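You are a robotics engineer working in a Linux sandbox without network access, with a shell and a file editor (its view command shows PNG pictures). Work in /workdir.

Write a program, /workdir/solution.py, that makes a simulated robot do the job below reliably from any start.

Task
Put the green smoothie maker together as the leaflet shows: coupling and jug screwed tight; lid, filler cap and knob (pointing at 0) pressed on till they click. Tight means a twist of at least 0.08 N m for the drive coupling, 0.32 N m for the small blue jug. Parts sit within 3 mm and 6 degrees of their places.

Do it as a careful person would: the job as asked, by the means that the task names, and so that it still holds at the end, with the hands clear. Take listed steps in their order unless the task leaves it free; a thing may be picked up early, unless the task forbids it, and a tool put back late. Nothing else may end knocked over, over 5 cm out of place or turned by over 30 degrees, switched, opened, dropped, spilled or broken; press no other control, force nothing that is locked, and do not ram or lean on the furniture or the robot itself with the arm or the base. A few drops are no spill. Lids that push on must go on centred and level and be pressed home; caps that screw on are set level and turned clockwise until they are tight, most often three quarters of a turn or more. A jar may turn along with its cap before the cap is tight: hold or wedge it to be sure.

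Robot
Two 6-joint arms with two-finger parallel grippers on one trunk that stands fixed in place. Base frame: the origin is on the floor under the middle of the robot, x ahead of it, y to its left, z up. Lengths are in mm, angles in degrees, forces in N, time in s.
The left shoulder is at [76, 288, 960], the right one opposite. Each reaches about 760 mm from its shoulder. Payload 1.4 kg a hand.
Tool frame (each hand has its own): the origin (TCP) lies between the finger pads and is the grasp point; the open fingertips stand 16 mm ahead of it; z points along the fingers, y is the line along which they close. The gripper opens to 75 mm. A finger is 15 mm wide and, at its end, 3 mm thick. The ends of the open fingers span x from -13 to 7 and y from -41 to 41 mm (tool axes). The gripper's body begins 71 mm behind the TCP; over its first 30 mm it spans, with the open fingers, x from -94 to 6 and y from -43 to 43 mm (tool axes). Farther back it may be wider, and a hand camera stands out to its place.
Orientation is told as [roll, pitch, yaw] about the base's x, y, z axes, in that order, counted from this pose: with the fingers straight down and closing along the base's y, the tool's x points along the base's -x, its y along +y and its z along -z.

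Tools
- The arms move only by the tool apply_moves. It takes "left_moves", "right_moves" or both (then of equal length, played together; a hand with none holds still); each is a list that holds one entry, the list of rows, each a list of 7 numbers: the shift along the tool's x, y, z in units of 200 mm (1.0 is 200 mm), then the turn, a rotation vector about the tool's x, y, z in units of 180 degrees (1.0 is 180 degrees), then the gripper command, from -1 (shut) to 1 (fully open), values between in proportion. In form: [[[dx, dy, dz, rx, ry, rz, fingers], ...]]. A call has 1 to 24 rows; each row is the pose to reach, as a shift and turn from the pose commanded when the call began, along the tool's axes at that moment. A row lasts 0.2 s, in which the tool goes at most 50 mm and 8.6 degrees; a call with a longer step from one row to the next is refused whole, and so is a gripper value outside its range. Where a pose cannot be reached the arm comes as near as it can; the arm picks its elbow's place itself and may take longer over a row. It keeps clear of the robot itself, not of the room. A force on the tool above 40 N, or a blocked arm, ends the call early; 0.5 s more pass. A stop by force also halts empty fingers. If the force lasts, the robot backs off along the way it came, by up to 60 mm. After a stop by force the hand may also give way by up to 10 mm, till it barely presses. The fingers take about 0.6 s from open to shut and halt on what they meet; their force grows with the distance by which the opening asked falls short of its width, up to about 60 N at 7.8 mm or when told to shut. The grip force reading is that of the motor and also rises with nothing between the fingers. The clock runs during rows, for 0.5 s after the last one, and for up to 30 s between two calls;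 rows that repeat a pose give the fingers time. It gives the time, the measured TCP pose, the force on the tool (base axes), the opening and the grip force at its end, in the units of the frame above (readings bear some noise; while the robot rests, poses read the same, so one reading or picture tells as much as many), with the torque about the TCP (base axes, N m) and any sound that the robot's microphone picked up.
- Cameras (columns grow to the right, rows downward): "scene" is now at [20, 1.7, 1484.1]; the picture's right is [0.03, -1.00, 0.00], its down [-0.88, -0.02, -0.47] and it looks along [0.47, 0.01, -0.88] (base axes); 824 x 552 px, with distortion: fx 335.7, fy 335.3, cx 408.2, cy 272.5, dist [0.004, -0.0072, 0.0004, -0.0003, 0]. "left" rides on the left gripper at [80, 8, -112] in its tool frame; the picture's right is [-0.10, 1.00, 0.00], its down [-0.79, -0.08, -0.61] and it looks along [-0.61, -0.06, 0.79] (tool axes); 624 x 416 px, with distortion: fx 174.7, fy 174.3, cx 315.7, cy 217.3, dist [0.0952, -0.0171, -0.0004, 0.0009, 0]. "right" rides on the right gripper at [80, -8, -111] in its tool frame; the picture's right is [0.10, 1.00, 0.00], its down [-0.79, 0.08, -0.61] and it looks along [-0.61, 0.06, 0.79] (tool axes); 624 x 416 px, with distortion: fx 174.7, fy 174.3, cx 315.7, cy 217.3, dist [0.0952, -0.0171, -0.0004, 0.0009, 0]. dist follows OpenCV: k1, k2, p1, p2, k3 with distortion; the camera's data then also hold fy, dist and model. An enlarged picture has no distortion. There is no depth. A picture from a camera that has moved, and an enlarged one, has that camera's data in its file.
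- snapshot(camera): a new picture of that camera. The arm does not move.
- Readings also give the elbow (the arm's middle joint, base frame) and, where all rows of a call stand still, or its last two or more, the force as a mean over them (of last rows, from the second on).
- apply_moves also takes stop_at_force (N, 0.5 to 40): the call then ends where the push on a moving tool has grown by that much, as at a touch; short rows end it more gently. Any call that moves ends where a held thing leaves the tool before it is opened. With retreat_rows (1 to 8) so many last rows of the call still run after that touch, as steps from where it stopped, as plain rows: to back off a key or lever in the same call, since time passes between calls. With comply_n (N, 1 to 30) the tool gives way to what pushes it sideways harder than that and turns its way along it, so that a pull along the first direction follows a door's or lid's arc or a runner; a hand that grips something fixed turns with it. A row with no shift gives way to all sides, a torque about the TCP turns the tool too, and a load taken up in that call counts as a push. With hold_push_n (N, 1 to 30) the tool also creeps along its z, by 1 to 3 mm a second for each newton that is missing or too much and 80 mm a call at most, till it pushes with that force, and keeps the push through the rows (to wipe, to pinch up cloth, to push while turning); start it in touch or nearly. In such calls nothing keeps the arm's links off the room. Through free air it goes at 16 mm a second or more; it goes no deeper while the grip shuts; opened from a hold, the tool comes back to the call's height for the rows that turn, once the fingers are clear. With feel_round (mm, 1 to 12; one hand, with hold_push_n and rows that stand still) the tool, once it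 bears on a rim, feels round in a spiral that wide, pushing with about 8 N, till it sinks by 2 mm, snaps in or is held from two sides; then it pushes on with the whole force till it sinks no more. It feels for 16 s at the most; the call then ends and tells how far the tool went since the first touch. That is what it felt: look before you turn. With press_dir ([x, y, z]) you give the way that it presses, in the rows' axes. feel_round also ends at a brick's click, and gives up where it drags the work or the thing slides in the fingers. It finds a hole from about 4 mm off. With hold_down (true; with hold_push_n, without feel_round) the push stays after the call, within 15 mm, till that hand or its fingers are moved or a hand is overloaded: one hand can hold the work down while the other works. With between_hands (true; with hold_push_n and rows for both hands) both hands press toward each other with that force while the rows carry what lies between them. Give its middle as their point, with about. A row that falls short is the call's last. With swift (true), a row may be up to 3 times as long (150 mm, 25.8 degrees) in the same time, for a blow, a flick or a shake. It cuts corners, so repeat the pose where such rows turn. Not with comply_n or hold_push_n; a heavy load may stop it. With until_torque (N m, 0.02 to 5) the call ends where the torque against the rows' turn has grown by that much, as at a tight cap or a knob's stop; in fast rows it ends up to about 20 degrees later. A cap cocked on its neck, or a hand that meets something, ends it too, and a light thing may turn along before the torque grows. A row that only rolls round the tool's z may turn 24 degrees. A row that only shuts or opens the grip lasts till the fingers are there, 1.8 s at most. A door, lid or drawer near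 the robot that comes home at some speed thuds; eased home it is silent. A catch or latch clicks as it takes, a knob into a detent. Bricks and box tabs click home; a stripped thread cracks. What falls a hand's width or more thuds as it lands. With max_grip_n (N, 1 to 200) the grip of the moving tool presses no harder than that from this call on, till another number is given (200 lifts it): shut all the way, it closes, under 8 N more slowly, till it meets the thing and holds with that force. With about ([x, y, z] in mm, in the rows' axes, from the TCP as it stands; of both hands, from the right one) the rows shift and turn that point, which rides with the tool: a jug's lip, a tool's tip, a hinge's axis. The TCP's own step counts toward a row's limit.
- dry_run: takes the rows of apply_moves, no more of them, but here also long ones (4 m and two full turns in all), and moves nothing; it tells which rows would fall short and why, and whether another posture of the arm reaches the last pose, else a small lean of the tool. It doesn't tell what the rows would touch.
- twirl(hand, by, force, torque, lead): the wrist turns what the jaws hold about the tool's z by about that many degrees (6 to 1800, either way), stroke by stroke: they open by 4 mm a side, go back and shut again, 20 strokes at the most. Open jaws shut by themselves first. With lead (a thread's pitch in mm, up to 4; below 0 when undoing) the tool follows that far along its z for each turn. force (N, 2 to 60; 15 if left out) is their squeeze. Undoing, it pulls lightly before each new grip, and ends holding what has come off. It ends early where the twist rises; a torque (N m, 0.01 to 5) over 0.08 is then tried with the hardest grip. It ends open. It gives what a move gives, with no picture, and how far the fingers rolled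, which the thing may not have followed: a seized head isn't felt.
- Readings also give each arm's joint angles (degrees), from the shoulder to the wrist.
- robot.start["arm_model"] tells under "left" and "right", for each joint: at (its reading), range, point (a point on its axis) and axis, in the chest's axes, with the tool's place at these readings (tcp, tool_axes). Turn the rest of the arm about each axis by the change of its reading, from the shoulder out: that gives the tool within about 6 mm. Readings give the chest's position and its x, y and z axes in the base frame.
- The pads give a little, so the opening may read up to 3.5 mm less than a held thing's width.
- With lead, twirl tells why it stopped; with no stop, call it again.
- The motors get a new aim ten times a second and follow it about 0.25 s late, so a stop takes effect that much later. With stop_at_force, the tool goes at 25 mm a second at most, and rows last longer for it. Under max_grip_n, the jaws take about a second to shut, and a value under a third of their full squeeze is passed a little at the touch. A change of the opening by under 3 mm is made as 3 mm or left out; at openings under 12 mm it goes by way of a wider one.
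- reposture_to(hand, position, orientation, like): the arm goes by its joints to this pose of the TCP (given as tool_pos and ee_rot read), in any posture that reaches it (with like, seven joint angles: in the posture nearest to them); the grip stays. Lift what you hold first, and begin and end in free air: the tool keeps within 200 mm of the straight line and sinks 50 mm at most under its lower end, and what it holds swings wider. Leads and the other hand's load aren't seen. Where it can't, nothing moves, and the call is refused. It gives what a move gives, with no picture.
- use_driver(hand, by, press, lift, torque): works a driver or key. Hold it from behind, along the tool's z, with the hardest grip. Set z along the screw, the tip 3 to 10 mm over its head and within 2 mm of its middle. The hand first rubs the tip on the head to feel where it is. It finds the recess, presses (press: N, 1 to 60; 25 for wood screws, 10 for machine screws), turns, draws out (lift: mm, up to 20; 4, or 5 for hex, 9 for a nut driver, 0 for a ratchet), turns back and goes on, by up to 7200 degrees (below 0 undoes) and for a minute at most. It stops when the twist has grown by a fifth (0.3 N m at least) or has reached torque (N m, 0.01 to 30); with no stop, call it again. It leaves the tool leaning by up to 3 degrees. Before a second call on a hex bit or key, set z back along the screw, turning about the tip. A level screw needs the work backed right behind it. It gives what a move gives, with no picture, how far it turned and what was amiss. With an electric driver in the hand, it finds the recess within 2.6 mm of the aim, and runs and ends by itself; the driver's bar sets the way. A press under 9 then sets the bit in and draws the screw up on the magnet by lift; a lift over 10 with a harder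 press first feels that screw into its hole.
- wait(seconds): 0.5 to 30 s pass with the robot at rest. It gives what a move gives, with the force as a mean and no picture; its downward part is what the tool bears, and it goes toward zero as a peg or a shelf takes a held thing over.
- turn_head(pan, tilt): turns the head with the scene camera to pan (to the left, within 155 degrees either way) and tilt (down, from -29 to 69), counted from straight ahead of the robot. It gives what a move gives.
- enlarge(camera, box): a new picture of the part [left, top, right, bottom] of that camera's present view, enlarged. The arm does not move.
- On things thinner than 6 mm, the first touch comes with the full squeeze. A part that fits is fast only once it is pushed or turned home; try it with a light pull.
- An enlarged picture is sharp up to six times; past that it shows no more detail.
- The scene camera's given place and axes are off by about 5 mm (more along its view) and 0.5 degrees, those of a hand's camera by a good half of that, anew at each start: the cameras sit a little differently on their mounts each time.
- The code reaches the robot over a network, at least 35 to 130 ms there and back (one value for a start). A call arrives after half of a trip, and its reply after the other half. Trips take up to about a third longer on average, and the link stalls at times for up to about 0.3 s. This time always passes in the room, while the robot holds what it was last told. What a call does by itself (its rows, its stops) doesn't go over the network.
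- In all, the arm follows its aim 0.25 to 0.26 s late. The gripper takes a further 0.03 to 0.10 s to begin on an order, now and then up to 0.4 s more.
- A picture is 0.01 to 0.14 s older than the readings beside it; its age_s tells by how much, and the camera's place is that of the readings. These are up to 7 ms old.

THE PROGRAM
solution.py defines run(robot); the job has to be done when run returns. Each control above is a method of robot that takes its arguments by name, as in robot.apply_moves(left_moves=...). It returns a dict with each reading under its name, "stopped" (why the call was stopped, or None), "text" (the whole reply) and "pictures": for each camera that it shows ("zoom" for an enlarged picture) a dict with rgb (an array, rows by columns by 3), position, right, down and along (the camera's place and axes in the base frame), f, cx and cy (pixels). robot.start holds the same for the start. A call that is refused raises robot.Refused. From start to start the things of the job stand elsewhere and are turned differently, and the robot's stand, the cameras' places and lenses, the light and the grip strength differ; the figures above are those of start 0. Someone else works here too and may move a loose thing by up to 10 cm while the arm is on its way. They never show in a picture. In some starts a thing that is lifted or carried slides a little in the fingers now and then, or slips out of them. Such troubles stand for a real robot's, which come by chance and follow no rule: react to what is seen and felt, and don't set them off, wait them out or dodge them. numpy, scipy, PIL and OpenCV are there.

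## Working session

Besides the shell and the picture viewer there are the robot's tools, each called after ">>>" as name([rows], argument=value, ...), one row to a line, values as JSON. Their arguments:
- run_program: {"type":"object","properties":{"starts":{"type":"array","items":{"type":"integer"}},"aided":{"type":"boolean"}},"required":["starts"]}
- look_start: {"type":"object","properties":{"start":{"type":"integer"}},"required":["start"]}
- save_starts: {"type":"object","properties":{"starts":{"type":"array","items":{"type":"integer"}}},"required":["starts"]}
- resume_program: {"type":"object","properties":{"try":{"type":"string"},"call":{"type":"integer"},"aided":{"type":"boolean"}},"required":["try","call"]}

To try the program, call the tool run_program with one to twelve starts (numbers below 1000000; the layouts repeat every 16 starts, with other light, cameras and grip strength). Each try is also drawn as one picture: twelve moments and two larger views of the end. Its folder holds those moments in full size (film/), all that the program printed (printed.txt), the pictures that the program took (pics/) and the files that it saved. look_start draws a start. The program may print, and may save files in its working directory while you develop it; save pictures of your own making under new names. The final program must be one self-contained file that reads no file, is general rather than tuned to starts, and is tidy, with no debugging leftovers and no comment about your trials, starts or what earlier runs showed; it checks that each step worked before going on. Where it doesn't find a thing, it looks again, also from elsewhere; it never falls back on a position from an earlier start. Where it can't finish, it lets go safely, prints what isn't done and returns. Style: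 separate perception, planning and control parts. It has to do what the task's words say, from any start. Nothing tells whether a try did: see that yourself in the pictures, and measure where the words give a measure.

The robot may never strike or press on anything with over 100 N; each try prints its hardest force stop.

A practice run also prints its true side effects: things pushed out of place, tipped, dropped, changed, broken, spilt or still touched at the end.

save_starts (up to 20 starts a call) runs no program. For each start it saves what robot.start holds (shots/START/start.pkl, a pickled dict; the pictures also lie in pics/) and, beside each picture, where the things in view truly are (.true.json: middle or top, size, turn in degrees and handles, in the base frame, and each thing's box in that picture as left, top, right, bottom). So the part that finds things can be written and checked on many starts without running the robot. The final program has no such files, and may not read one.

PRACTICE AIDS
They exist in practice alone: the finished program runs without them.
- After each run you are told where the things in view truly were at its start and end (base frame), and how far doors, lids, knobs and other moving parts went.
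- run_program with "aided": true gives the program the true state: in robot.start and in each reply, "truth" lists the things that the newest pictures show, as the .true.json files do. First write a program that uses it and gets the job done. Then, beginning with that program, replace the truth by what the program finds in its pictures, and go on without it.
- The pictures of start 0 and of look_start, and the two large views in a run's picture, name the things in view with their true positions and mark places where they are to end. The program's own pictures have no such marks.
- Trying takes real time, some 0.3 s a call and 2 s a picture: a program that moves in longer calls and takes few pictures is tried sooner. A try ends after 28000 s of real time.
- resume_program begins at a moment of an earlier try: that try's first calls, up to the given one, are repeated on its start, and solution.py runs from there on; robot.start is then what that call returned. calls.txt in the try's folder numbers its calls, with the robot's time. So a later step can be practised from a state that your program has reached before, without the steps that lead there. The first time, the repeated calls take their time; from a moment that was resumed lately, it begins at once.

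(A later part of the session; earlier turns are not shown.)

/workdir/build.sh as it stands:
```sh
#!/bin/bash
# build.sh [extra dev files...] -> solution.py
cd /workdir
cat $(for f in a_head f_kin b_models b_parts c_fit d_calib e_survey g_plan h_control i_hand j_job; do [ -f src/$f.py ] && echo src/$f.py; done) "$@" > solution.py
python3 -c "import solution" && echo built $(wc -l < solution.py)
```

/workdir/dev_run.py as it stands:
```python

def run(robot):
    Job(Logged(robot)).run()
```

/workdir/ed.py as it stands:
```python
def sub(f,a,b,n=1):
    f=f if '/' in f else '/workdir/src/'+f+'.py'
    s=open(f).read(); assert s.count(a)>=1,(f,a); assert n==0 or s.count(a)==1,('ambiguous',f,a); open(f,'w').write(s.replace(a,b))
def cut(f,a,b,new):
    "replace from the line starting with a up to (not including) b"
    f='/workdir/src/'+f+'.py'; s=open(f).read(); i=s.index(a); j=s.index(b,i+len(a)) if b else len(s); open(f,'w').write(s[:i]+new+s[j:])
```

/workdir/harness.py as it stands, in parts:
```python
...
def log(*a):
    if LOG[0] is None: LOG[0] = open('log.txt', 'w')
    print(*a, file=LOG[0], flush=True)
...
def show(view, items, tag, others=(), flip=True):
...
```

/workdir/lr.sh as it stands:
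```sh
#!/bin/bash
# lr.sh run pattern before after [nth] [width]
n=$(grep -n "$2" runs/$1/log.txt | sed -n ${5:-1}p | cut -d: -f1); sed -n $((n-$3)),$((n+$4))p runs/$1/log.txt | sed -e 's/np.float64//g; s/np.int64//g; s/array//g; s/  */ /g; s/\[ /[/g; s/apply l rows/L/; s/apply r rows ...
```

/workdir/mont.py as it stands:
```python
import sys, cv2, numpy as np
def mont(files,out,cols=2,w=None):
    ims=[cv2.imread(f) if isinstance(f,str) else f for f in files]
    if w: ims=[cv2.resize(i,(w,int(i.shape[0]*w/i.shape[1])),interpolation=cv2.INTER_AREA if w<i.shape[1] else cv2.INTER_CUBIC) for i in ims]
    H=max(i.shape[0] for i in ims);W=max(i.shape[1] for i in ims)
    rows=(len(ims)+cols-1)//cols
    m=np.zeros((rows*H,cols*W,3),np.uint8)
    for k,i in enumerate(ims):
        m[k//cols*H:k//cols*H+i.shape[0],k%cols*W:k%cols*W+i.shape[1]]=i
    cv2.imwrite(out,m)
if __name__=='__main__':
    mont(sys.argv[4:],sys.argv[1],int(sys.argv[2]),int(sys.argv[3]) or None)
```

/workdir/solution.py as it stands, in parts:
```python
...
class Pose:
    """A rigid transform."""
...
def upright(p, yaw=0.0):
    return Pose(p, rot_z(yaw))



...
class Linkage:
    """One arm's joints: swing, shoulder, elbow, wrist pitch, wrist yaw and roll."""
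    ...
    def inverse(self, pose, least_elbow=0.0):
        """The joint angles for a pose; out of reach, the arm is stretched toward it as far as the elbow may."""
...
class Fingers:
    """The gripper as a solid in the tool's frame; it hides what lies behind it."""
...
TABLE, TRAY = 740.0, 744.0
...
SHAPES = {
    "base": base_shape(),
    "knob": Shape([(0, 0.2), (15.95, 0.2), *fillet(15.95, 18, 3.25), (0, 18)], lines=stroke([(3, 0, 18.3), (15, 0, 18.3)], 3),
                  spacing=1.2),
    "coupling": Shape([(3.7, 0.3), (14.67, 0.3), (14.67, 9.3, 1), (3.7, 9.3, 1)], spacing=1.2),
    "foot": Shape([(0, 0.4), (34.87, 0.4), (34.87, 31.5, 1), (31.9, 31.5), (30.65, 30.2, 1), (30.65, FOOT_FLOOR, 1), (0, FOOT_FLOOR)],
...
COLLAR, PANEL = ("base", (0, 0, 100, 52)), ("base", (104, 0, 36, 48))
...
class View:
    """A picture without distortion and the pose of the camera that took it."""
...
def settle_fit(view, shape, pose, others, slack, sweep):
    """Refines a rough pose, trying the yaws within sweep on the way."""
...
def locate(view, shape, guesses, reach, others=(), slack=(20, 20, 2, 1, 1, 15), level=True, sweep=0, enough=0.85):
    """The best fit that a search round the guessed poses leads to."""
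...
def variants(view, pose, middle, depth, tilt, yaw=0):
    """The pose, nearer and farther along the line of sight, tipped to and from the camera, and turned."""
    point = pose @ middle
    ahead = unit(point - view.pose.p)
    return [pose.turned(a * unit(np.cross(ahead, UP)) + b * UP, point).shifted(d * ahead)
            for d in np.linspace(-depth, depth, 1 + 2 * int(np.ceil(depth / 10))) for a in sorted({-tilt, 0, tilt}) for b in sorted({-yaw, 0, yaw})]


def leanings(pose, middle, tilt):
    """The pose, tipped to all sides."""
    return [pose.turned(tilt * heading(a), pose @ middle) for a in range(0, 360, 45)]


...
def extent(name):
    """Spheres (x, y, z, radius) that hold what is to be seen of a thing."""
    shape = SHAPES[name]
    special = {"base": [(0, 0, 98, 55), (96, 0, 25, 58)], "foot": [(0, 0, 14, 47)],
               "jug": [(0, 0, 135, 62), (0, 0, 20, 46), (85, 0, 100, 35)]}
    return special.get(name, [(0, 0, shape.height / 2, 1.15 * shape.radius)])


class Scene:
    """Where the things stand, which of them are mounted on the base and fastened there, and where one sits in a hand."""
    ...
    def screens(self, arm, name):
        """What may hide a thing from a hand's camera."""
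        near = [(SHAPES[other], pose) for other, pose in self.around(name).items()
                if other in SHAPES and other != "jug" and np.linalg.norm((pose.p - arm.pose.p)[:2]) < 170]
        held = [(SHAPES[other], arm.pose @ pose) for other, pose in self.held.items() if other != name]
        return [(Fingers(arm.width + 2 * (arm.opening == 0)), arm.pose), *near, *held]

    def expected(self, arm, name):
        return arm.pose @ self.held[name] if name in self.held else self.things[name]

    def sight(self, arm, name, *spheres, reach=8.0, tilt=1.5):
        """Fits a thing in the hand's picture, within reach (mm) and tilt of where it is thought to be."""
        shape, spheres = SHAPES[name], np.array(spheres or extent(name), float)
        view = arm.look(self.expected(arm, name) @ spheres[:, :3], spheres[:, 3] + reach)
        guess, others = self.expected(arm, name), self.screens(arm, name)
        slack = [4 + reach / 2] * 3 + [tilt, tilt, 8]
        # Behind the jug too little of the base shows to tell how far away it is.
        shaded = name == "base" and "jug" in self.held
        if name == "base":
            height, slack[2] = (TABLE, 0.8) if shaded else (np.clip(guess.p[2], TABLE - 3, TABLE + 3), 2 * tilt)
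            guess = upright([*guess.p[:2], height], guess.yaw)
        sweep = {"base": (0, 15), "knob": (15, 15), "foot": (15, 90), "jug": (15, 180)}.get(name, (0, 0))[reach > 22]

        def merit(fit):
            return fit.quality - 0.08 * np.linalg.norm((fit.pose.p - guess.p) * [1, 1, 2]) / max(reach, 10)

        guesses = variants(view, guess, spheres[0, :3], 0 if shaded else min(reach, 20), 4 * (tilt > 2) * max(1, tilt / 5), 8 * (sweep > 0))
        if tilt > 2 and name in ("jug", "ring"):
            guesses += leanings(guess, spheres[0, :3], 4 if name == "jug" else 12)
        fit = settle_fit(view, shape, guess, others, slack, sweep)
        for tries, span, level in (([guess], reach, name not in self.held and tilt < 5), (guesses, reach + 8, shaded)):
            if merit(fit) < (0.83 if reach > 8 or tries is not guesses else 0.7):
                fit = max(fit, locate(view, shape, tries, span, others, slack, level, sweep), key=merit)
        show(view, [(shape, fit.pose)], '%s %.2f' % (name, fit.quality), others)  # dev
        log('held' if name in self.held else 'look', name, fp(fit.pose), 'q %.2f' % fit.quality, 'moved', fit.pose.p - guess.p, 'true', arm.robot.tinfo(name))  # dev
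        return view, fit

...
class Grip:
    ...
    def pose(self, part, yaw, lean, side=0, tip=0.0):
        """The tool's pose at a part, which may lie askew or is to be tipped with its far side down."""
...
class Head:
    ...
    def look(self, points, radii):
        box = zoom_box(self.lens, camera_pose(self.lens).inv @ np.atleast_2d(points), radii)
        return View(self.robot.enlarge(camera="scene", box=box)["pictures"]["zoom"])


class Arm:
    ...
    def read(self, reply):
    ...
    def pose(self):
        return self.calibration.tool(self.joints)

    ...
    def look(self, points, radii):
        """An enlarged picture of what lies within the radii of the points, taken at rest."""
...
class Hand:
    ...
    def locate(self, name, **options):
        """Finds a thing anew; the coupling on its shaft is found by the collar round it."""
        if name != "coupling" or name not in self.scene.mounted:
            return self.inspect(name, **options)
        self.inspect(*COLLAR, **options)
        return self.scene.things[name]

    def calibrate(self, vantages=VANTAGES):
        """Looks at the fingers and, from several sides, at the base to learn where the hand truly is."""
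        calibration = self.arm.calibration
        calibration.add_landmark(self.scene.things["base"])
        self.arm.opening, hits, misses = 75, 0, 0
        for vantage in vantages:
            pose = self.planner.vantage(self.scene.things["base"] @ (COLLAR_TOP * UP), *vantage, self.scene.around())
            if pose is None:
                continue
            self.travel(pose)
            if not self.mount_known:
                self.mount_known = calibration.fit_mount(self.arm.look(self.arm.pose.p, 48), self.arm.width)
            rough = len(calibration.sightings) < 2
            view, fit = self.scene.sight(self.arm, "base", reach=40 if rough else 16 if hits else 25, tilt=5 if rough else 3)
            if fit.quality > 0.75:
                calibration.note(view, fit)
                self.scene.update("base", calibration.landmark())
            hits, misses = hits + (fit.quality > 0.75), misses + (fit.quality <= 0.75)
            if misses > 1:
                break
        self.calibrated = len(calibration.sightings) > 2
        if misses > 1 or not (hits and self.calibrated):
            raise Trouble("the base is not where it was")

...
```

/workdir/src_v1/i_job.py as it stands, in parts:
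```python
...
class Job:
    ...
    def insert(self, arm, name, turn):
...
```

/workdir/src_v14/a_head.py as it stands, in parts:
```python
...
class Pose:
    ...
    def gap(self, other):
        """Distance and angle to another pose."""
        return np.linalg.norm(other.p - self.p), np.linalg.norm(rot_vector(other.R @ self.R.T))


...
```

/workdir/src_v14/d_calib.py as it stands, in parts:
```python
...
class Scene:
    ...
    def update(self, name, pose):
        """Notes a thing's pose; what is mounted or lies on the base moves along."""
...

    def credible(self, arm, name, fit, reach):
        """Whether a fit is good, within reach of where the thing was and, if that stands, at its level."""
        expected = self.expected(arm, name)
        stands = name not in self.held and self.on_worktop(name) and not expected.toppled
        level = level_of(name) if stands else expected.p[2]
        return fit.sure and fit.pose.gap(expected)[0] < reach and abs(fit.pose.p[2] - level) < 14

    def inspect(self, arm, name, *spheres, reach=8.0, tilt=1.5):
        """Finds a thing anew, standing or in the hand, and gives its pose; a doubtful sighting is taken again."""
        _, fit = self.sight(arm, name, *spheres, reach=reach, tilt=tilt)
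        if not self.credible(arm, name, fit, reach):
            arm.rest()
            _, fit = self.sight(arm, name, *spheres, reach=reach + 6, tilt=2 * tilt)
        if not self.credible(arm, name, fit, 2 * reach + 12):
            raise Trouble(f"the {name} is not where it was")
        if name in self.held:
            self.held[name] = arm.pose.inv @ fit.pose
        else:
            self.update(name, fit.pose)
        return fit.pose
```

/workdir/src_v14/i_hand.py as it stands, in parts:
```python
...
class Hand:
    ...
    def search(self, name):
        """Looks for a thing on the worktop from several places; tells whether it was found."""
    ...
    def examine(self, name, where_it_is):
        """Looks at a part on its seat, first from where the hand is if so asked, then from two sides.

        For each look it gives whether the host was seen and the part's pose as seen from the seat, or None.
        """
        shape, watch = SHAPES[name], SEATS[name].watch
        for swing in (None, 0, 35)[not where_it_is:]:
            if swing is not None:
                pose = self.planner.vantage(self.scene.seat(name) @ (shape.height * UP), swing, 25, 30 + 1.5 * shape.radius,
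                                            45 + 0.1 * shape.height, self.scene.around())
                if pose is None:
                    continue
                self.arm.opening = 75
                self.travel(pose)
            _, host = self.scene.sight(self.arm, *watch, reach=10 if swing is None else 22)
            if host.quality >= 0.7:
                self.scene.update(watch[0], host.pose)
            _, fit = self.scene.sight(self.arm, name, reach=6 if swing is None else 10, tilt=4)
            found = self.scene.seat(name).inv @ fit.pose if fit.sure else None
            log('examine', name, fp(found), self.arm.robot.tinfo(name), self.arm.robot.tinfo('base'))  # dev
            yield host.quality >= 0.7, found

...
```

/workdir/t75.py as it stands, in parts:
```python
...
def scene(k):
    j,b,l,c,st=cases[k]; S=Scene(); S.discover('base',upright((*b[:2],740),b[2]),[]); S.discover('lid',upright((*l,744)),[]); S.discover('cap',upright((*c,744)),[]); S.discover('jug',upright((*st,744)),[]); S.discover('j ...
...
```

```bash
cd /workdir && cat > /tmp/p2.py <<'EOF'
import sys; sys.path.insert(0,'/workdir')
from ed import *
cut('d_calib', '    def sight(self', '        show(view, [(shape, fit.pose)]', '''    def sight(self, arm, name, *spheres, reach=8.0, tilt=1.5, calibrated=True):
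        """Fits a thing in the hand's picture, within reach (mm) and tilt of where it is thought to be.

        A calibrated hand seeks the base at the table's level, and keeps it there if the held jug hides most of it.
        """
        shape, spheres = SHAPES[name], np.array(spheres or extent(name), float)
        view = arm.look(self.expected(arm, name) @ spheres[:, :3], spheres[:, 3] + reach)
        guess, others = self.expected(arm, name), self.screens(arm, name)
        slack, grounded = [4 + reach / 2] * 3 + [tilt, tilt, 8], name == "base" and calibrated
        if name == "base":
            guess, slack[2] = upright([*guess.p[:2], TABLE], guess.yaw), 0.8 if "jug" in self.held else 2 * tilt
        sweep = {"base": (0, 15), "knob": (15, 15), "foot": (15, 90), "jug": (15, 180)}.get(name, (0, 0))[reach > 22]

        def judged(fit):
            fit.quality -= 0.03 * grounded * max(0, abs(fit.pose.p[2] - TABLE) - 2.5)
            return fit

        def merit(fit):
            return fit.quality - 0.08 * np.linalg.norm((fit.pose.p - guess.p) * [1, 1, 2]) / max(reach, 10)

        guesses = variants(view, guess, spheres[0, :3], 0 if grounded else min(reach, 20), 4 * (tilt > 2) * max(1, tilt / 5), 8 * (sweep > 0))
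        if tilt > 2 and name in ("jug", "ring"):
            guesses += leanings(guess, spheres[0, :3], 4 if name == "jug" else 12)
        fit = judged(settle_fit(view, shape, guess, others, slack, sweep))
        for tries, span, level in (([guess], reach, name not in self.held and tilt < 5), (guesses, reach + 8, grounded)):
            if merit(fit) < (0.83 if reach > 8 or tries is not guesses else 0.7):
                fit = max(fit, judged(locate(view, shape, tries, span, others, slack, level, sweep)), key=merit)
''')
sub('i_hand', '''view, fit = self.scene.sight(self.arm, "base", reach=40 if rough else 16 if hits else 25, tilt=5 if rough else 3)''',
 '''view, fit = self.scene.sight(self.arm, "base", reach=40 if rough else 16 if hits else 25, tilt=5 if rough else 3, calibrated=False)''')
EOF
python3 /tmp/p2.py && ./build.sh harness.py dev_run.py && cat > t101.py <<'EOF'
import solution
from solution import *
import glob,pickle,re,sys
solution.show=lambda *a,**k:None; solution.log=lambda *a:None
num=r'-?\d+\.?\d*'
def load(f):
    d=pickle.load(open(f,'rb'))
    v=View(dict(f=d['f'],cx=d['c'][0],cy=d['c'][1],rgb=cv2.imdecode(d['png'],1)),Pose(*d['cam']))
    oth=[(SHAPES[n] if isinstance(n,str) else Fingers(n),Pose(p,R)) for n,p,R in d['others']]
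    return v,Pose(*d['items'][0][1:]),oth,[n for n,_,_ in d['others']]
class A:
    class robot:
        tinfo=staticmethod(lambda n:'')
for run in sys.argv[2:]:
    L=[l for l in open('runs/%s/log.txt'%run).read().split('\n') if not l.startswith(('  #','line','find'))]
    looks=[(l,L[i+1].startswith('cal')) for i,l in enumerate(L) if l.startswith(('look base','held base'))]
    fs=sorted(glob.glob('runs/%s/dbg/*_base.pkl'%run)); assert len(fs)==len(looks),(len(fs),len(looks))
    D=[]
    for f,(l,cal) in zip(fs,looks):
        a=[float(x) for x in re.findall(num,l)]
        if cal or l.startswith('held') or (sys.argv[1]=='bad' and abs(a[2]-740)<3.5): continue
        v,old,oth,names=load(f)
        s=Scene(); s.things['base']=upright(old.p-a[6:9],old.yaw); s.screens=lambda *a:oth
        if 'jug' in names: s.held['jug']=Pose()
        arm=A(); arm.look=lambda *a:v
        _,fit=s.sight(arm,'base',COLLAR[1],reach=20 if np.linalg.norm(a[6:8])>3 else 6)
        d=fit.pose.p-old.p; D.append([*d,fit.quality-a[5]])
        if np.linalg.norm(d)>1.2: print(run,f[-12:-9],'old',old.p,'%.2f'%a[5],'new',fit.pose.p,'%.2f'%fit.quality,'true',a[9:11],flush=True)
    if sys.argv[1]!='bad': print(run,len(D),'median change',np.median(np.abs(D),axis=0).round(2).tolist())
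EOF
python3 t101.py bad 056_start235 056_start244 057_start249 057_start258 058_start261 058_start269 058_start272 059_start267 063_start324 063_start325 063_start329 063_start336 & python3 t101.py all 063_start316 063_start324 063_start329 > /tmp/o2.txt; wait; echo; cat /tmp/o2.txt
```

```text
built 2482
056_start235 148 old [535.  -69.5 750.2] 0.72 new [539.8 -65.8 741.1] 0.59 true [518.1, -83.4]
057_start249 162 old [ 444.2 -158.5  744.4] 0.47 new [ 443.8 -159.6  739.4] 0.42 true [445.0, -158.8]
057_start249 164 old [ 453.5 -155.5  728.2] 0.42 new [ 416.9 -142.3  740.1] 0.22 true [445.0, -158.8]
057_start249 174 old [ 432.2 -161.5  744.4] 0.38 new [ 431.5 -160.   739.7] 0.42 true [429.6, -159.7]
057_start249 196 old [ 460.4 -213.6  723.1] 0.60 new [ 442.9 -213.1  740.1] 0.48 true [448.0, -212.8]
057_start249 198 old [ 453.5 -212.1  732.2] 0.68 new [ 434.7 -184.   740. ] 0.30 true [448.0, -212.8]
057_start258 135 old [465.6 -21.1 727.9] 0.46 new [459.2 -29.2 739. ] 0.51 true [457.6, -28.3]
057_start258 169 old [469.5 -96.3 734.8] 0.76 new [458.4 -88.3 739.8] 0.38 true [461.7, -96.6]
058_start261 083 old [ 530.3 -116.5  760.8] 0.91 new [ 530.1 -108.9  740.1] 0.30 true [515.5, -97.8]
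058_start261 111 old [509.9 -94.  729.2] 0.87 new [ 520.8 -102.7  740.8] 0.24 true [516.5, -97.0]
058_start261 141 old [ 523.  -108.2  753.1] 0.70 new [ 534.5 -121.5  741.8] 0.52 true [516.5, -96.2]
058_start261 155 old [509.7 -94.6 735.7] 0.33 new [507.3 -89.8 740.2] 0.29 true [516.5, -96.2]
058_start269 147 old [522.3  10.2 733.4] 0.73 new [523.3   6.3 740.2] 0.92 true [517.5, 1.6]
058_start269 149 old [526.1  13.7 727.1] 0.56 new [524.9   5.8 740.2] 0.81 true [517.5, 1.6]
058_start269 150 old [522.4   6.9 731.6] 0.53 new [524.9   5.6 740.2] 0.82 true [517.5, 1.6]
058_start269 169 old [525.3  13.  728.6] 0.67 new [524.4   5.9 740.2] 0.90 true [517.5, 1.6]
058_start269 171 old [523.9   8.6 736.5] 0.64 new [523.8   5.9 740.3] 0.69 true [517.5, 1.6]
058_start272 146 old [464.3 -20.4 749.2] 0.76 new [465.2 -24.3 741.7] 0.61 true [449.1, -5.2]
059_start267 176 old [534.5 -67.7 744. ] 0.66 new [534.8 -64.7 740. ] 0.49 true [521.1, -75.4]
063_start324 113 old [513.4 -95.1 731.6] 0.92 new [514.2 -96.2 733.3] 0.66 true [513.4, -98.1]
063_start324 122 old [ 527.1 -111.9  758.5] 0.69 new [ 543.3 -133.2  740.9] 0.56 true [513.4, -98.1]
063_start325 064 old [511.7 -98.1 731.3] 0.79 new [ 523.3 -108.9  739.1] 0.34 true [516.5, -97.8]
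063_start325 148 old [518.9 -92.7 736.5] 0.76 new [518.6 -94.2 739.4] 0.78 true [515.5, -98.0]
063_start329 044 old [441.3 -94.4 756.3] 0.90 new [423.5 -85.8 740.2] 0.20 true [427.9, -87.8]

063_start316 46 median change [0.01, 0.0, 0.0, 0.0]
063_start324 113 old [513.4 -95.1 731.6] 0.92 new [514.2 -96.2 733.3] 0.66 true [513.4, -98.1]
063_start324 122 old [ 527.1 -111.9  758.5] 0.69 new [ 543.3 -133.2  740.9] 0.56 true [513.4, -98.1]
063_start324 72 median change [0.0, 0.0, 0.0, 0.0]
063_start329 044 old [441.3 -94.4 756.3] 0.90 new [423.5 -85.8 740.2] 0.20 true [427.9, -87.8]
063_start329 130 old [427.4 -82.4 737.3] 0.45 new [426.9 -83.6 739.8] 0.75 true [425.4, -87.1]
063_start329 48 median change [0.0, 0.0, 0.0, 0.0]
```

```bash
cd /workdir && python3 mont.py /tmp/m.png 3 620 runs/058_start261/dbg/083_base.jpg runs/058_start261/dbg/111_base.jpg runs/063_start324/dbg/113_base.jpg runs/063_start324/dbg/122_base.jpg runs/063_start325/dbg/064_base.jpg runs/063_start329/dbg/044_base.jpg; ./lr.sh 063_start329 "look base .441.3" 8 4 1 190;  ./lr.sh 063_start324 "look base .513.4 -95.1" 4 12 1 190; ./lr.sh 058_start261 "look base .509.9" 6 4 1 190
```

```text
look knob [461.4 257.6 742.7] yaw 9.9 tilt 0.8 q 0.93 moved [0.1 -0.4 -0.3] true knob [462. 258. 744.] yaw 10.0 tilt 0
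 #111 t143.3 L 3 p[458.7 258.3 777.8] F[-0.9 0. -1.3] w30.6/59 
held knob [462.3 257.5 767.8] yaw 10.0 tilt 0.8 q 0.96 moved [0.3 -0.2 -0.1] true knob [462. 258. 769.] yaw 10.0 tilt 0
 #113 t149.0 L 24 p[548.9 13.6 859. ] F[-4.1 1.1 -0.8] w30.6/59 
 #114 t151.0 L 6 p[513.9 -27.8 878.4] F[3.9 -2.4 0.2] w30.6/59 
look base [424.7 -87.2 735.5] yaw 31.8 tilt 1.2 q 0.95 moved [-12.7 2.3 -4.5] true base [427.9 -87.8 740. ] yaw 32.0 tilt 0
held knob [510.2 -36.4 864.1] yaw -57.9 tilt 0.1 q 0.94 moved [-0.1 -0.3 -0.1] true knob [505. -31. 862.] yaw -57.0 tilt 1
 #117 t153.4 L 6 p[505.9 -25.8 818.6] F[-3.6 1.2 -0.6] w30.6/60 
look base [441.3 -94.4 756.3] yaw 31.1 tilt 1.0 q 0.90 moved [16.6 -7.2 19.3] true base [427.9 -87.8 740. ] yaw 32.0 tilt 0
 #119 t155.2 L 3 p[507.8 -27.1 821.2] F[-2.9 0.8 -0.4] w30.6/59 
look base [428.4 -89.5 739.3] yaw 31.9 tilt 0.4 q 0.95 moved [3.6 -2.3 2.3] true base [427.9 -87.8 740. ] yaw 32.0 tilt 0
held knob [502.9 -35.9 806.7] yaw -58.5 tilt 1.4 q 0.93 moved [-0.1 -0.2 -0.1] true knob [503. -32. 807.] yaw -58.0 tilt 2
 #122 t156.9 L 3 p[510.9 -30.4 805. ] F[2.8 -2.1 0.5] w30.6/59 
look ring [549.7 74.5 752.8] yaw 0.0 tilt 3.2 q 0.79 moved [3.5 3.5 1. ] true ring [550. 74. 751.] yaw -84.0 tilt 4
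 #541 t546.7 L 3 p[551.9 103.7 778.1] F[-0.1 0. -0.4] w6.7/13 
held ring [550.8 73.8 774.9] yaw -0.0 tilt 3.2 q 0.80 moved [-0.1 0.1 0. ] true ring [550. 74. 773.] yaw -84.0 tilt 4
 #543 t551.3 L 19 p[531. -74.6 904.6] F[2.6 -1.3 1.1] w6.7/14 
look base [513.4 -95.1 731.6] yaw 175.4 tilt 1.0 q 0.92 moved [-3.9 7.3 -8.9] true base [513.4 -98.1 740. ] yaw 175.0 tilt 0
 #546 t552.6 L 1 p[529.8 -73.3 901.1] F[1.8 -1.6 0.5] w6.7/14 
held ring [518.1 -102.2 890.7] yaw -34.9 tilt 9.4 q 0.80 moved [-0. -0. -0.] true ring [512. -99. 884.] yaw -119.0 tilt 10
 #548 t553.9 L 3 p[531.4 -73.2 888.9] F[0.8 -1.3 2.2] w6.4/12 
 #550 t554.8 L 1 p[527.2 -69.7 881.4] F[-2.5 1.7 -1.7] w6.4/13 
look base [518.5 -100.7 740.2] yaw 175.3 tilt 0.2 q 0.94 moved [5.1 -5.6 3.2] true base [513.4 -98.1 740. ] yaw 175.0 tilt 0
 #552 t556.2 L 3 p[527.3 -69.8 881.5] F[-1.5 2.1 -0.7] w6.4/13 
look base [518.3 -100.6 740.2] yaw 175.3 tilt 0.2 q 0.94 moved [4.9 -5.5 3.2] true base [513.4 -98.1 740. ] yaw 175.0 tilt 0
gauge ring est [-4.4 2.2 13.3] yaw -0.0 tilt 0.7 | true [-2. 2. 17.6] yaw -120.0 tilt 5
line [-5.5 1.3 0. ] high 3.7 [0 0 1 1 0]
 #554 t557.3 L 1 p[533.4 -71.6 888.3] F[2.2 -1.8 0.7] w6.4/13 
line [-0.3 1.3 0. ] high 8.6 [1 0 0 1 0]
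 #555 t558.0 L 1 p[531.8 -70.4 878.2] F[-0.3 0.4 0.9] w6.4/13 
 #523 t506.2 L 3 p[529.1 -91.2 857.5] F[1.9 -2.2 -0.2] w46.1/0 
 #524 t507.0 L 1 p[527.2 -88.4 859.9] F[1.3 -0.3 0. ] w46.1/0 
stroke plan coupling ((66.42791245776296), ((-5), (45), 0))
 #525 t512.1 L 21 p[518.5 -88.1 881.7] F[-3.8 3.3 -1.5] w46.1/0 
look base [519.6 -104.1 743.9] yaw 179.3 tilt 0.6 q 0.94 moved [4.9 -4.5 3.4] true base [516.5 -97. 740. ] yaw -180.0 tilt 0
 #527 t513.3 L 1 p[521.3 -90.6 861.1] F[-1.1 2.5 -0.1] w46.1/0 
look base [509.9 -94. 729.2] yaw 179.2 tilt 1.8 q 0.87 moved [-9.7 10.1 -13.8] true base [516.5 -97. 740. ] yaw -180.0 tilt 0
 #529 t514.9 L 3 p[524. -93.6 866.2] F[0.7 -1.4 0.4] w46.1/0 
look base [517.9 -102.5 741.5] yaw 179.3 tilt 0.2 q 0.86 moved [-1.7 1.6 -1.5] true base [516.5 -97. 740. ] yaw -180.0 tilt 0
 #531 t516.3 L 3 p[522.2 -91.2 855.3] F[-0.5 1.1 -0.1] w46.1/0 
 #532 t517.1 L 1 p[524.6 -91.9 853. ] F[1.3 -2.2 -0.2] w46.1/0 
```

View /tmp/m.png

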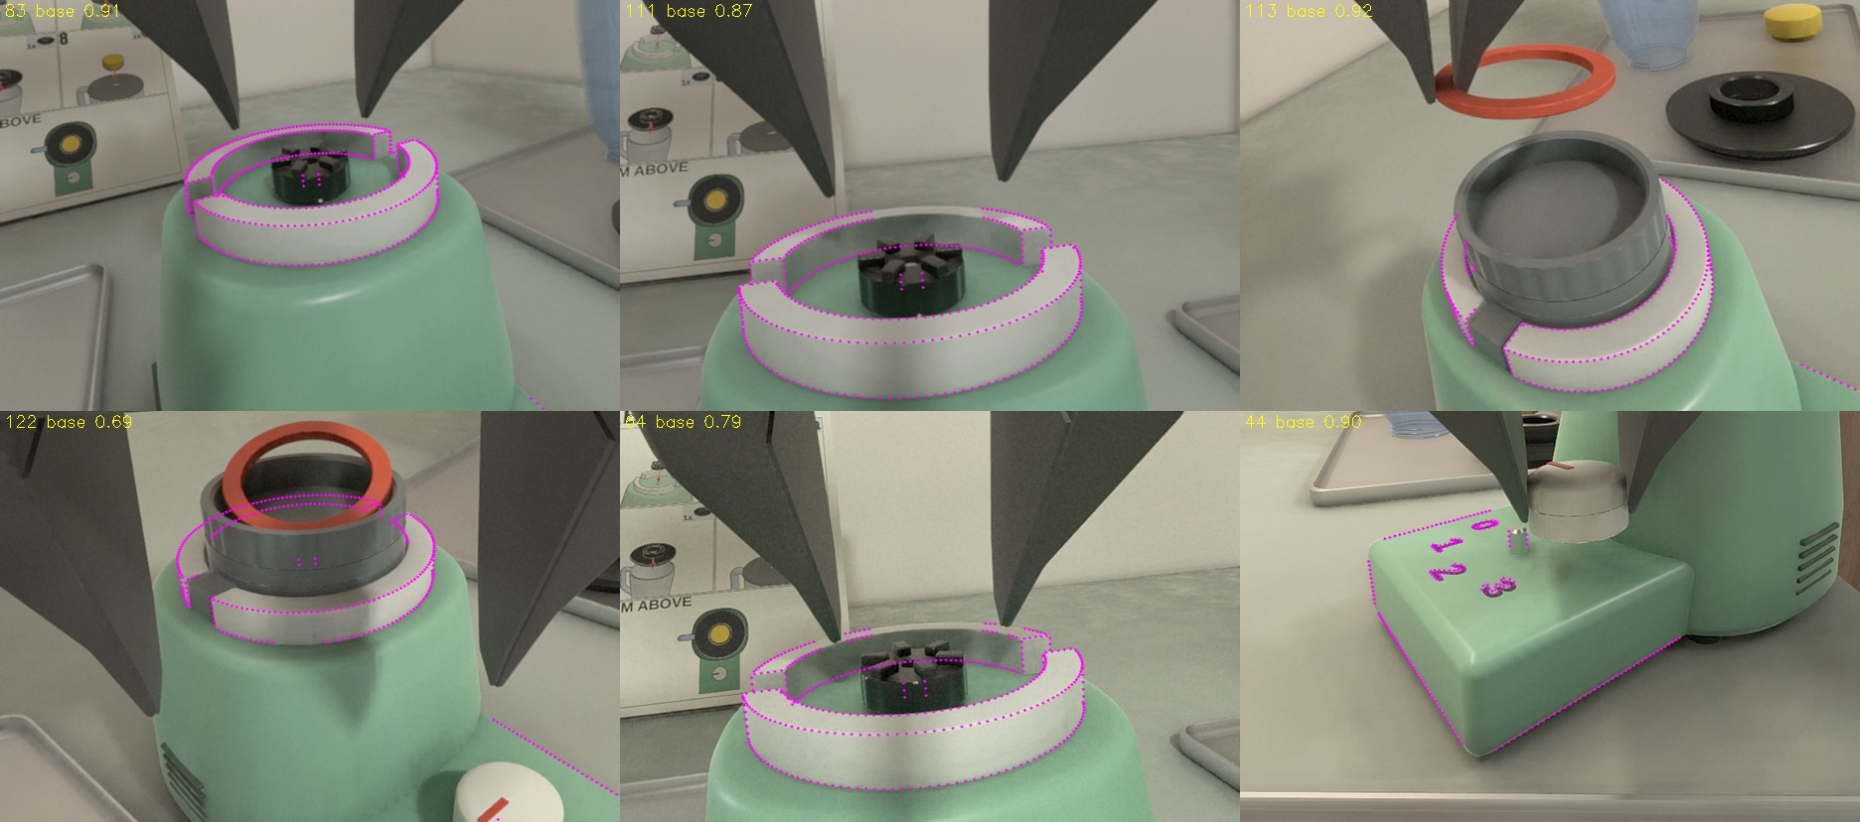

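```bash
cd /workdir && cp src_v14/d_calib.py src_v14/i_hand.py src/ && ./build.sh harness.py dev_run.py && cat > t102.py <<'EOF'
from solution import *
import glob,pickle,re,sys
num=r'-?\d+\.?\d*'
R=[]
for run in sorted(glob.glob('runs/058_*')+glob.glob('runs/059_*')+glob.glob('runs/06[03]_*')):
    A=[l for l in open('%s/log.txt'%run).read().split('\n') if not l.startswith(('line','find'))]
    looks=[]; last=None
    for i,l in enumerate(A):
        if l.startswith('  #') and ' apply' in l:
            m=re.search(r'([lr]) rows (\d+) p\[([^\]]*)\]',l)
            if m: 
                p=np.array(m.group(3).split(),float); last=(m.group(1),int(m.group(2)),p,np.linalg.norm(p-last[2]) if last else 0)
        if l.startswith(('look base','held base')): looks.append((l,A[i+1].startswith('cal'),last))
    fs=sorted(glob.glob('%s/dbg/*_base.pkl'%run))
    if len(fs)!=len(looks): continue
    for f,(l,cal,last) in zip(fs,looks):
        a=[float(x) for x in re.findall(num,l)]
        if cal or a[5]<0.68: continue
        d=pickle.load(open(f,'rb')); oth=[o for o in d['others'] if not isinstance(o[0],str)]
        if any(o[0]=='jug' for o in d['others'] if isinstance(o[0],str)): continue
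        tool=Pose(*oth[0][1:]); j=Linkage(1 if last[0]=='l' else -1).inverse(tool)
        R.append((j[2],abs(a[2]-740),last[1],last[3]))
R=np.array(R)
for lo,hi in ((0,35),(35,42),(42,50),(50,60),(60,75),(75,200)):
    for nm,sel in (('small',R[:,3]<8),('big',R[:,3]>=8)):
        m=(R[:,0]>=lo)&(R[:,0]<hi)&sel
        if m.sum(): print(lo,hi,nm,m.sum(),'med %.1f p90 %.1f'%tuple(np.percentile(R[m,1],[50,90])),'>3.5:',(R[m,1]>3.5).sum())
print(R[R[:,1]>3.5])
EOF
python3 t102.py
```

```text
built 2478
0 35 small 16 med 0.6 p90 1.1 >3.5: 0
0 35 big 68 med 0.8 p90 1.4 >3.5: 3
35 42 small 59 med 0.5 p90 1.1 >3.5: 0
35 42 big 126 med 0.5 p90 1.1 >3.5: 0
42 50 small 229 med 0.4 p90 0.8 >3.5: 1
42 50 big 406 med 0.3 p90 0.9 >3.5: 3
50 60 small 439 med 0.3 p90 0.9 >3.5: 0
50 60 big 501 med 0.4 p90 1.0 >3.5: 8
60 75 small 145 med 0.6 p90 1.6 >3.5: 0
60 75 big 125 med 0.6 p90 1.5 >3.5: 1
75 200 small 124 med 0.4 p90 1.1 >3.5: 0
75 200 big 146 med 0.6 p90 1.6 >3.5: 0
[[ 46.9   4.3   1.    2. ]
 [ 55.8  20.8   1.    8.9]
 [ 54.3   3.9  21.   23.5]
 [ 50.1  10.8   1.   20.9]
 [ 49.4   4.3   3.   16.2]
 [ 58.2  13.1   7.   81.8]
 [ 69.6   4.    3.   26. ]
 [ 13.8   9.2   4.   28.7]
 [ 34.2   8.4  19.  219.6]
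 [ 54.2  18.5   9.   93.5]
 [ 53.8   5.7  21.   18.2]
 [ 48.    8.7   1.    9.4]
 [ 51.    4.4   1.   10.5]
 [ 42.2   4.5   6.   57.6]
 [ 54.8  16.3   6.   60.4]
 [ 13.8   4.3   4.   31.3]]
```

```bash
cd /workdir && cat > /tmp/p3.py <<'EOF'
import sys; sys.path.insert(0,'/workdir')
from ed import *
sub('d_calib', '''    def credible(self, arm, name, fit, reach):
        """Whether a fit is good, within reach of where the thing was and, if that stands, at its level."""
''', '''    def credible(self, arm, name, fit, reach, strict=True):
        """Whether a fit is good, within reach of where the thing was and, if that stands, at its level.

        The base's level is known closely: if the base seems to be off it, the arm may still have been swinging.
        """
''')
sub('d_calib', '''        return fit.sure and fit.pose.gap(expected)[0] < reach and abs(fit.pose.p[2] - level) < 14''',
'''        leeway = 3.5 if strict and name == "base" else 14
        return fit.sure and fit.pose.gap(expected)[0] < reach and abs(fit.pose.p[2] - level) < leeway''')
sub('d_calib', '''fit, 2 * reach + 12):''', '''fit, 2 * reach + 12, strict=False):''')
sub('i_hand', '''            if host.quality >= 0.7:
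                self.scene.update(watch[0], host.pose)
''', '''            seen = host.quality >= 0.7 and self.scene.credible(self.arm, watch[0], host, np.inf)
            if seen:
                self.scene.update(watch[0], host.pose)
''')
sub('i_hand', '''yield host.quality >= 0.7, found''', '''yield seen, found''')
EOF
python3 /tmp/p3.py; grep -n "def level_of" -A4 src/*.py; ./lr.sh 063_start329 "stopped in" 3 3 1 260;  ./lr.sh 063_start333 "stopped in" 3 3 1 260; grep -c "^turn " runs/063_*/log.txt | tr '\n' ' '; grep -n "^DONE\|^stroke plan" runs/063_start317/log.txt | cut -c1-100 | sed -e 's/np.float64//g; s/np.int64//g'
```

```text
src/e_survey.py:49:def level_of(name):
src/e_survey.py-50-    return {"base": TABLE, "ring": TRAY + 7}.get(name, TRAY)
src/e_survey.py-51-
src/e_survey.py-52-
src/e_survey.py-53-def toppled_jug(place, toward, side):
press 32 [425.1 -88. 1008.3] yaw 49.6 tilt 5.2 cap [426. -85. 1018.] yaw -27.0 tilt 2 base [425.4 -87.1 740. ] yaw 27.0 tilt 0
 #707 t826.9 R 2 p[422.5 -90.5 1031.1] F[-1.6 -0.4 33.9] w42.2/59 
press 36 [424.7 -88.2 1007.3] yaw 49.7 tilt 5.2 cap [426. -86. 1018.] yaw -27.0 tilt 2 base [425.4 -87.1 740. ] yaw 27.0 tilt 0
 #708 t827.9 R 2 p[430.6 -84.8 1044.2] F[0.1 -0.3 3.3] w42.2/58 stopped in row 2 (right hand): the arm was blocked (hand on something outside); the commanded pose is now the measured one
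 #709 t828.7 repos {'hand': 'right', 'position': [430.6, -84.8, 1044.2], 'orientation': [0.8, -28.8, 27.8], 'like': [30.1, 19.5, 0.0, 68.9, 62.8, 90.3, 2.0]} r rows 0 p[428.4 -85.8 1044.2] F[-0.5 -0.2 0.7] w42.2/59 
 #710 t829.5 R 1 p[426.4 -87.3 1043.8] F[-2.7 -1.2 -0.3] w42.2/58 
 #711 t830.3 R 1 p[425.5 -87. 1044.6] F[0.3 0.2 1.8] w42.2/58 
press 8 [515.1 1.5 995.5] yaw 15.2 tilt 1.8 lid [511. 2. 996.] yaw -78.0 tilt 1 base [507.5 0.6 740. ] yaw -179.0 tilt 0
 #675 t797.0 R 2 p[510.4 -5.7 1022.8] F[-0.5 -1.8 13.5] w50.5/54 
press 12 [514.3 0. 993.8] yaw 15.1 tilt 2.2 lid [511. 2. 996.] yaw -78.0 tilt 1 base [507.5 0.6 740. ] yaw -179.0 tilt 0
 #676 t798.5 R 2 p[512. -3.5 1025.5] F[0.2 1.3 -0.9] w50.5/54 heard: snap | stopped in row 2 (right hand): the arm was blocked; the commanded pose is now the measured one
 #677 t799.4 repos {'hand': 'right', 'position': [512.0, -3.5, 1025.5], 'orientation': [-0.7, -41.9, 37.8], 'like': [32.7, 33.7, 0.0, 57.7, 46.8, 87.3, -3.8]} r rows 0 p[512. -3.4 1025.6] F[-1.3 -1.1 -0.6] w50.5/54 
 #678 t800.2 R 1 p[511.7 -3.4 1025.7] F[0.7 0.8 1. ] w50.5/54 
 #679 t801.0 R 1 p[512.4 -4.2 1025.9] F[-0.3 -0.8 -1. ] w50.5/54 
runs/063_start316/log.txt:145 runs/063_start317/log.txt:184 runs/063_start318/log.txt:142 runs/063_start320/log.txt:148 runs/063_start321/log.txt:146 runs/063_start324/log.txt:148 runs/063_start325/log.txt:152 runs/063_start326/log.txt:149 runs/063_start328/log.txt:148 runs/063_start329/log.txt:149 runs/063_start333/log.txt:145 runs/063_start336/log.txt:142 304:DONE knob
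381:stroke plan coupling ((142.24361153770724), ((20), (35), 0))
426:stroke plan coupling ((144.50322357380043), ((20), (35), 0))
472:stroke plan coupling ((144.3245869609342), ((20), (35), 0))
516:stroke plan coupling ((145.02551231841775), ((20), (35), 0))
561:stroke plan coupling ((144.4473504246983), ((20), (35), 0))
607:stroke plan coupling ((144.57213854704924), ((20), (35), 0))
657:stroke plan coupling ((144.34144141791415), ((20), (35), 0))
697:stroke plan coupling ((144.17888918499168), ((20), (35), 0))
729:stroke plan coupling ((144.47978542889211), ((20), (35), 0))
756:stroke plan coupling ((144.00924389587638), ((20), (35), 0))
786:stroke plan coupling ((144.1548459353258), ((20), (35), 0))
815:stroke plan coupling ((144.28495597162728), ((20), (35), 0))
839:stroke plan coupling ((144.28701667878465), ((20), (35), 0))
866:stroke plan coupling ((144.37948016352962), ((20), (35), 0))
895:DONE coupling
943:DONE foot
997:DONE ring
1058:stroke plan jug ((87.98951074897005), ((90), (45), 1))
1091:stroke plan jug ((88.78020245343328), ((90), (45), 1))
1129:stroke plan jug ((86.5072369353651), ((90), (45), 1))
1168:stroke plan jug ((89.78593117395314), ((90), (45), 1))
1198:stroke plan jug ((91.12553708984188), ((90), (45), 1))
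1227:DONE jug
1274:DONE lid
1318:DONE cap
```

```bash
cd /workdir && python3 strip.py && python3 -c "import solution" && wc solution.py && ls runs | tail -5 && diff -r src src_v14 | head -60
```

```text
attributes never read set()
constants never used []
lines 2395 longest 148
  2395  14501 119349 solution.py
063_start326
063_start328
063_start329
063_start333
063_start336
diff -r src/d_calib.py src_v14/d_calib.py
247,251c247,248
<     def credible(self, arm, name, fit, reach, strict=True):
<         """Whether a fit is good, within reach of where the thing was and, if that stands, at its level.
< 
<         The base's level is known closely: if the base seems to be off it, the arm may still have been swinging.
<         """
---
>     def credible(self, arm, name, fit, reach):
>         """Whether a fit is good, within reach of where the thing was and, if that stands, at its level."""
255,256c252
<         leeway = 3.5 if strict and name == "base" else 14
<         return fit.sure and fit.pose.gap(expected)[0] < reach and abs(fit.pose.p[2] - level) < leeway
---
>         return fit.sure and fit.pose.gap(expected)[0] < reach and abs(fit.pose.p[2] - level) < 14
264c260
<         if not self.credible(arm, name, fit, 2 * reach + 12, strict=False):
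---
>         if not self.credible(arm, name, fit, 2 * reach + 12):
diff -r src/i_hand.py src_v14/i_hand.py
106,107c106
<             seen = host.quality >= 0.7 and self.scene.credible(self.arm, watch[0], host, np.inf)
<             if seen:
---
>             if host.quality >= 0.7:
112c111
<             yield seen, found
---
>             yield host.quality >= 0.7, found
```

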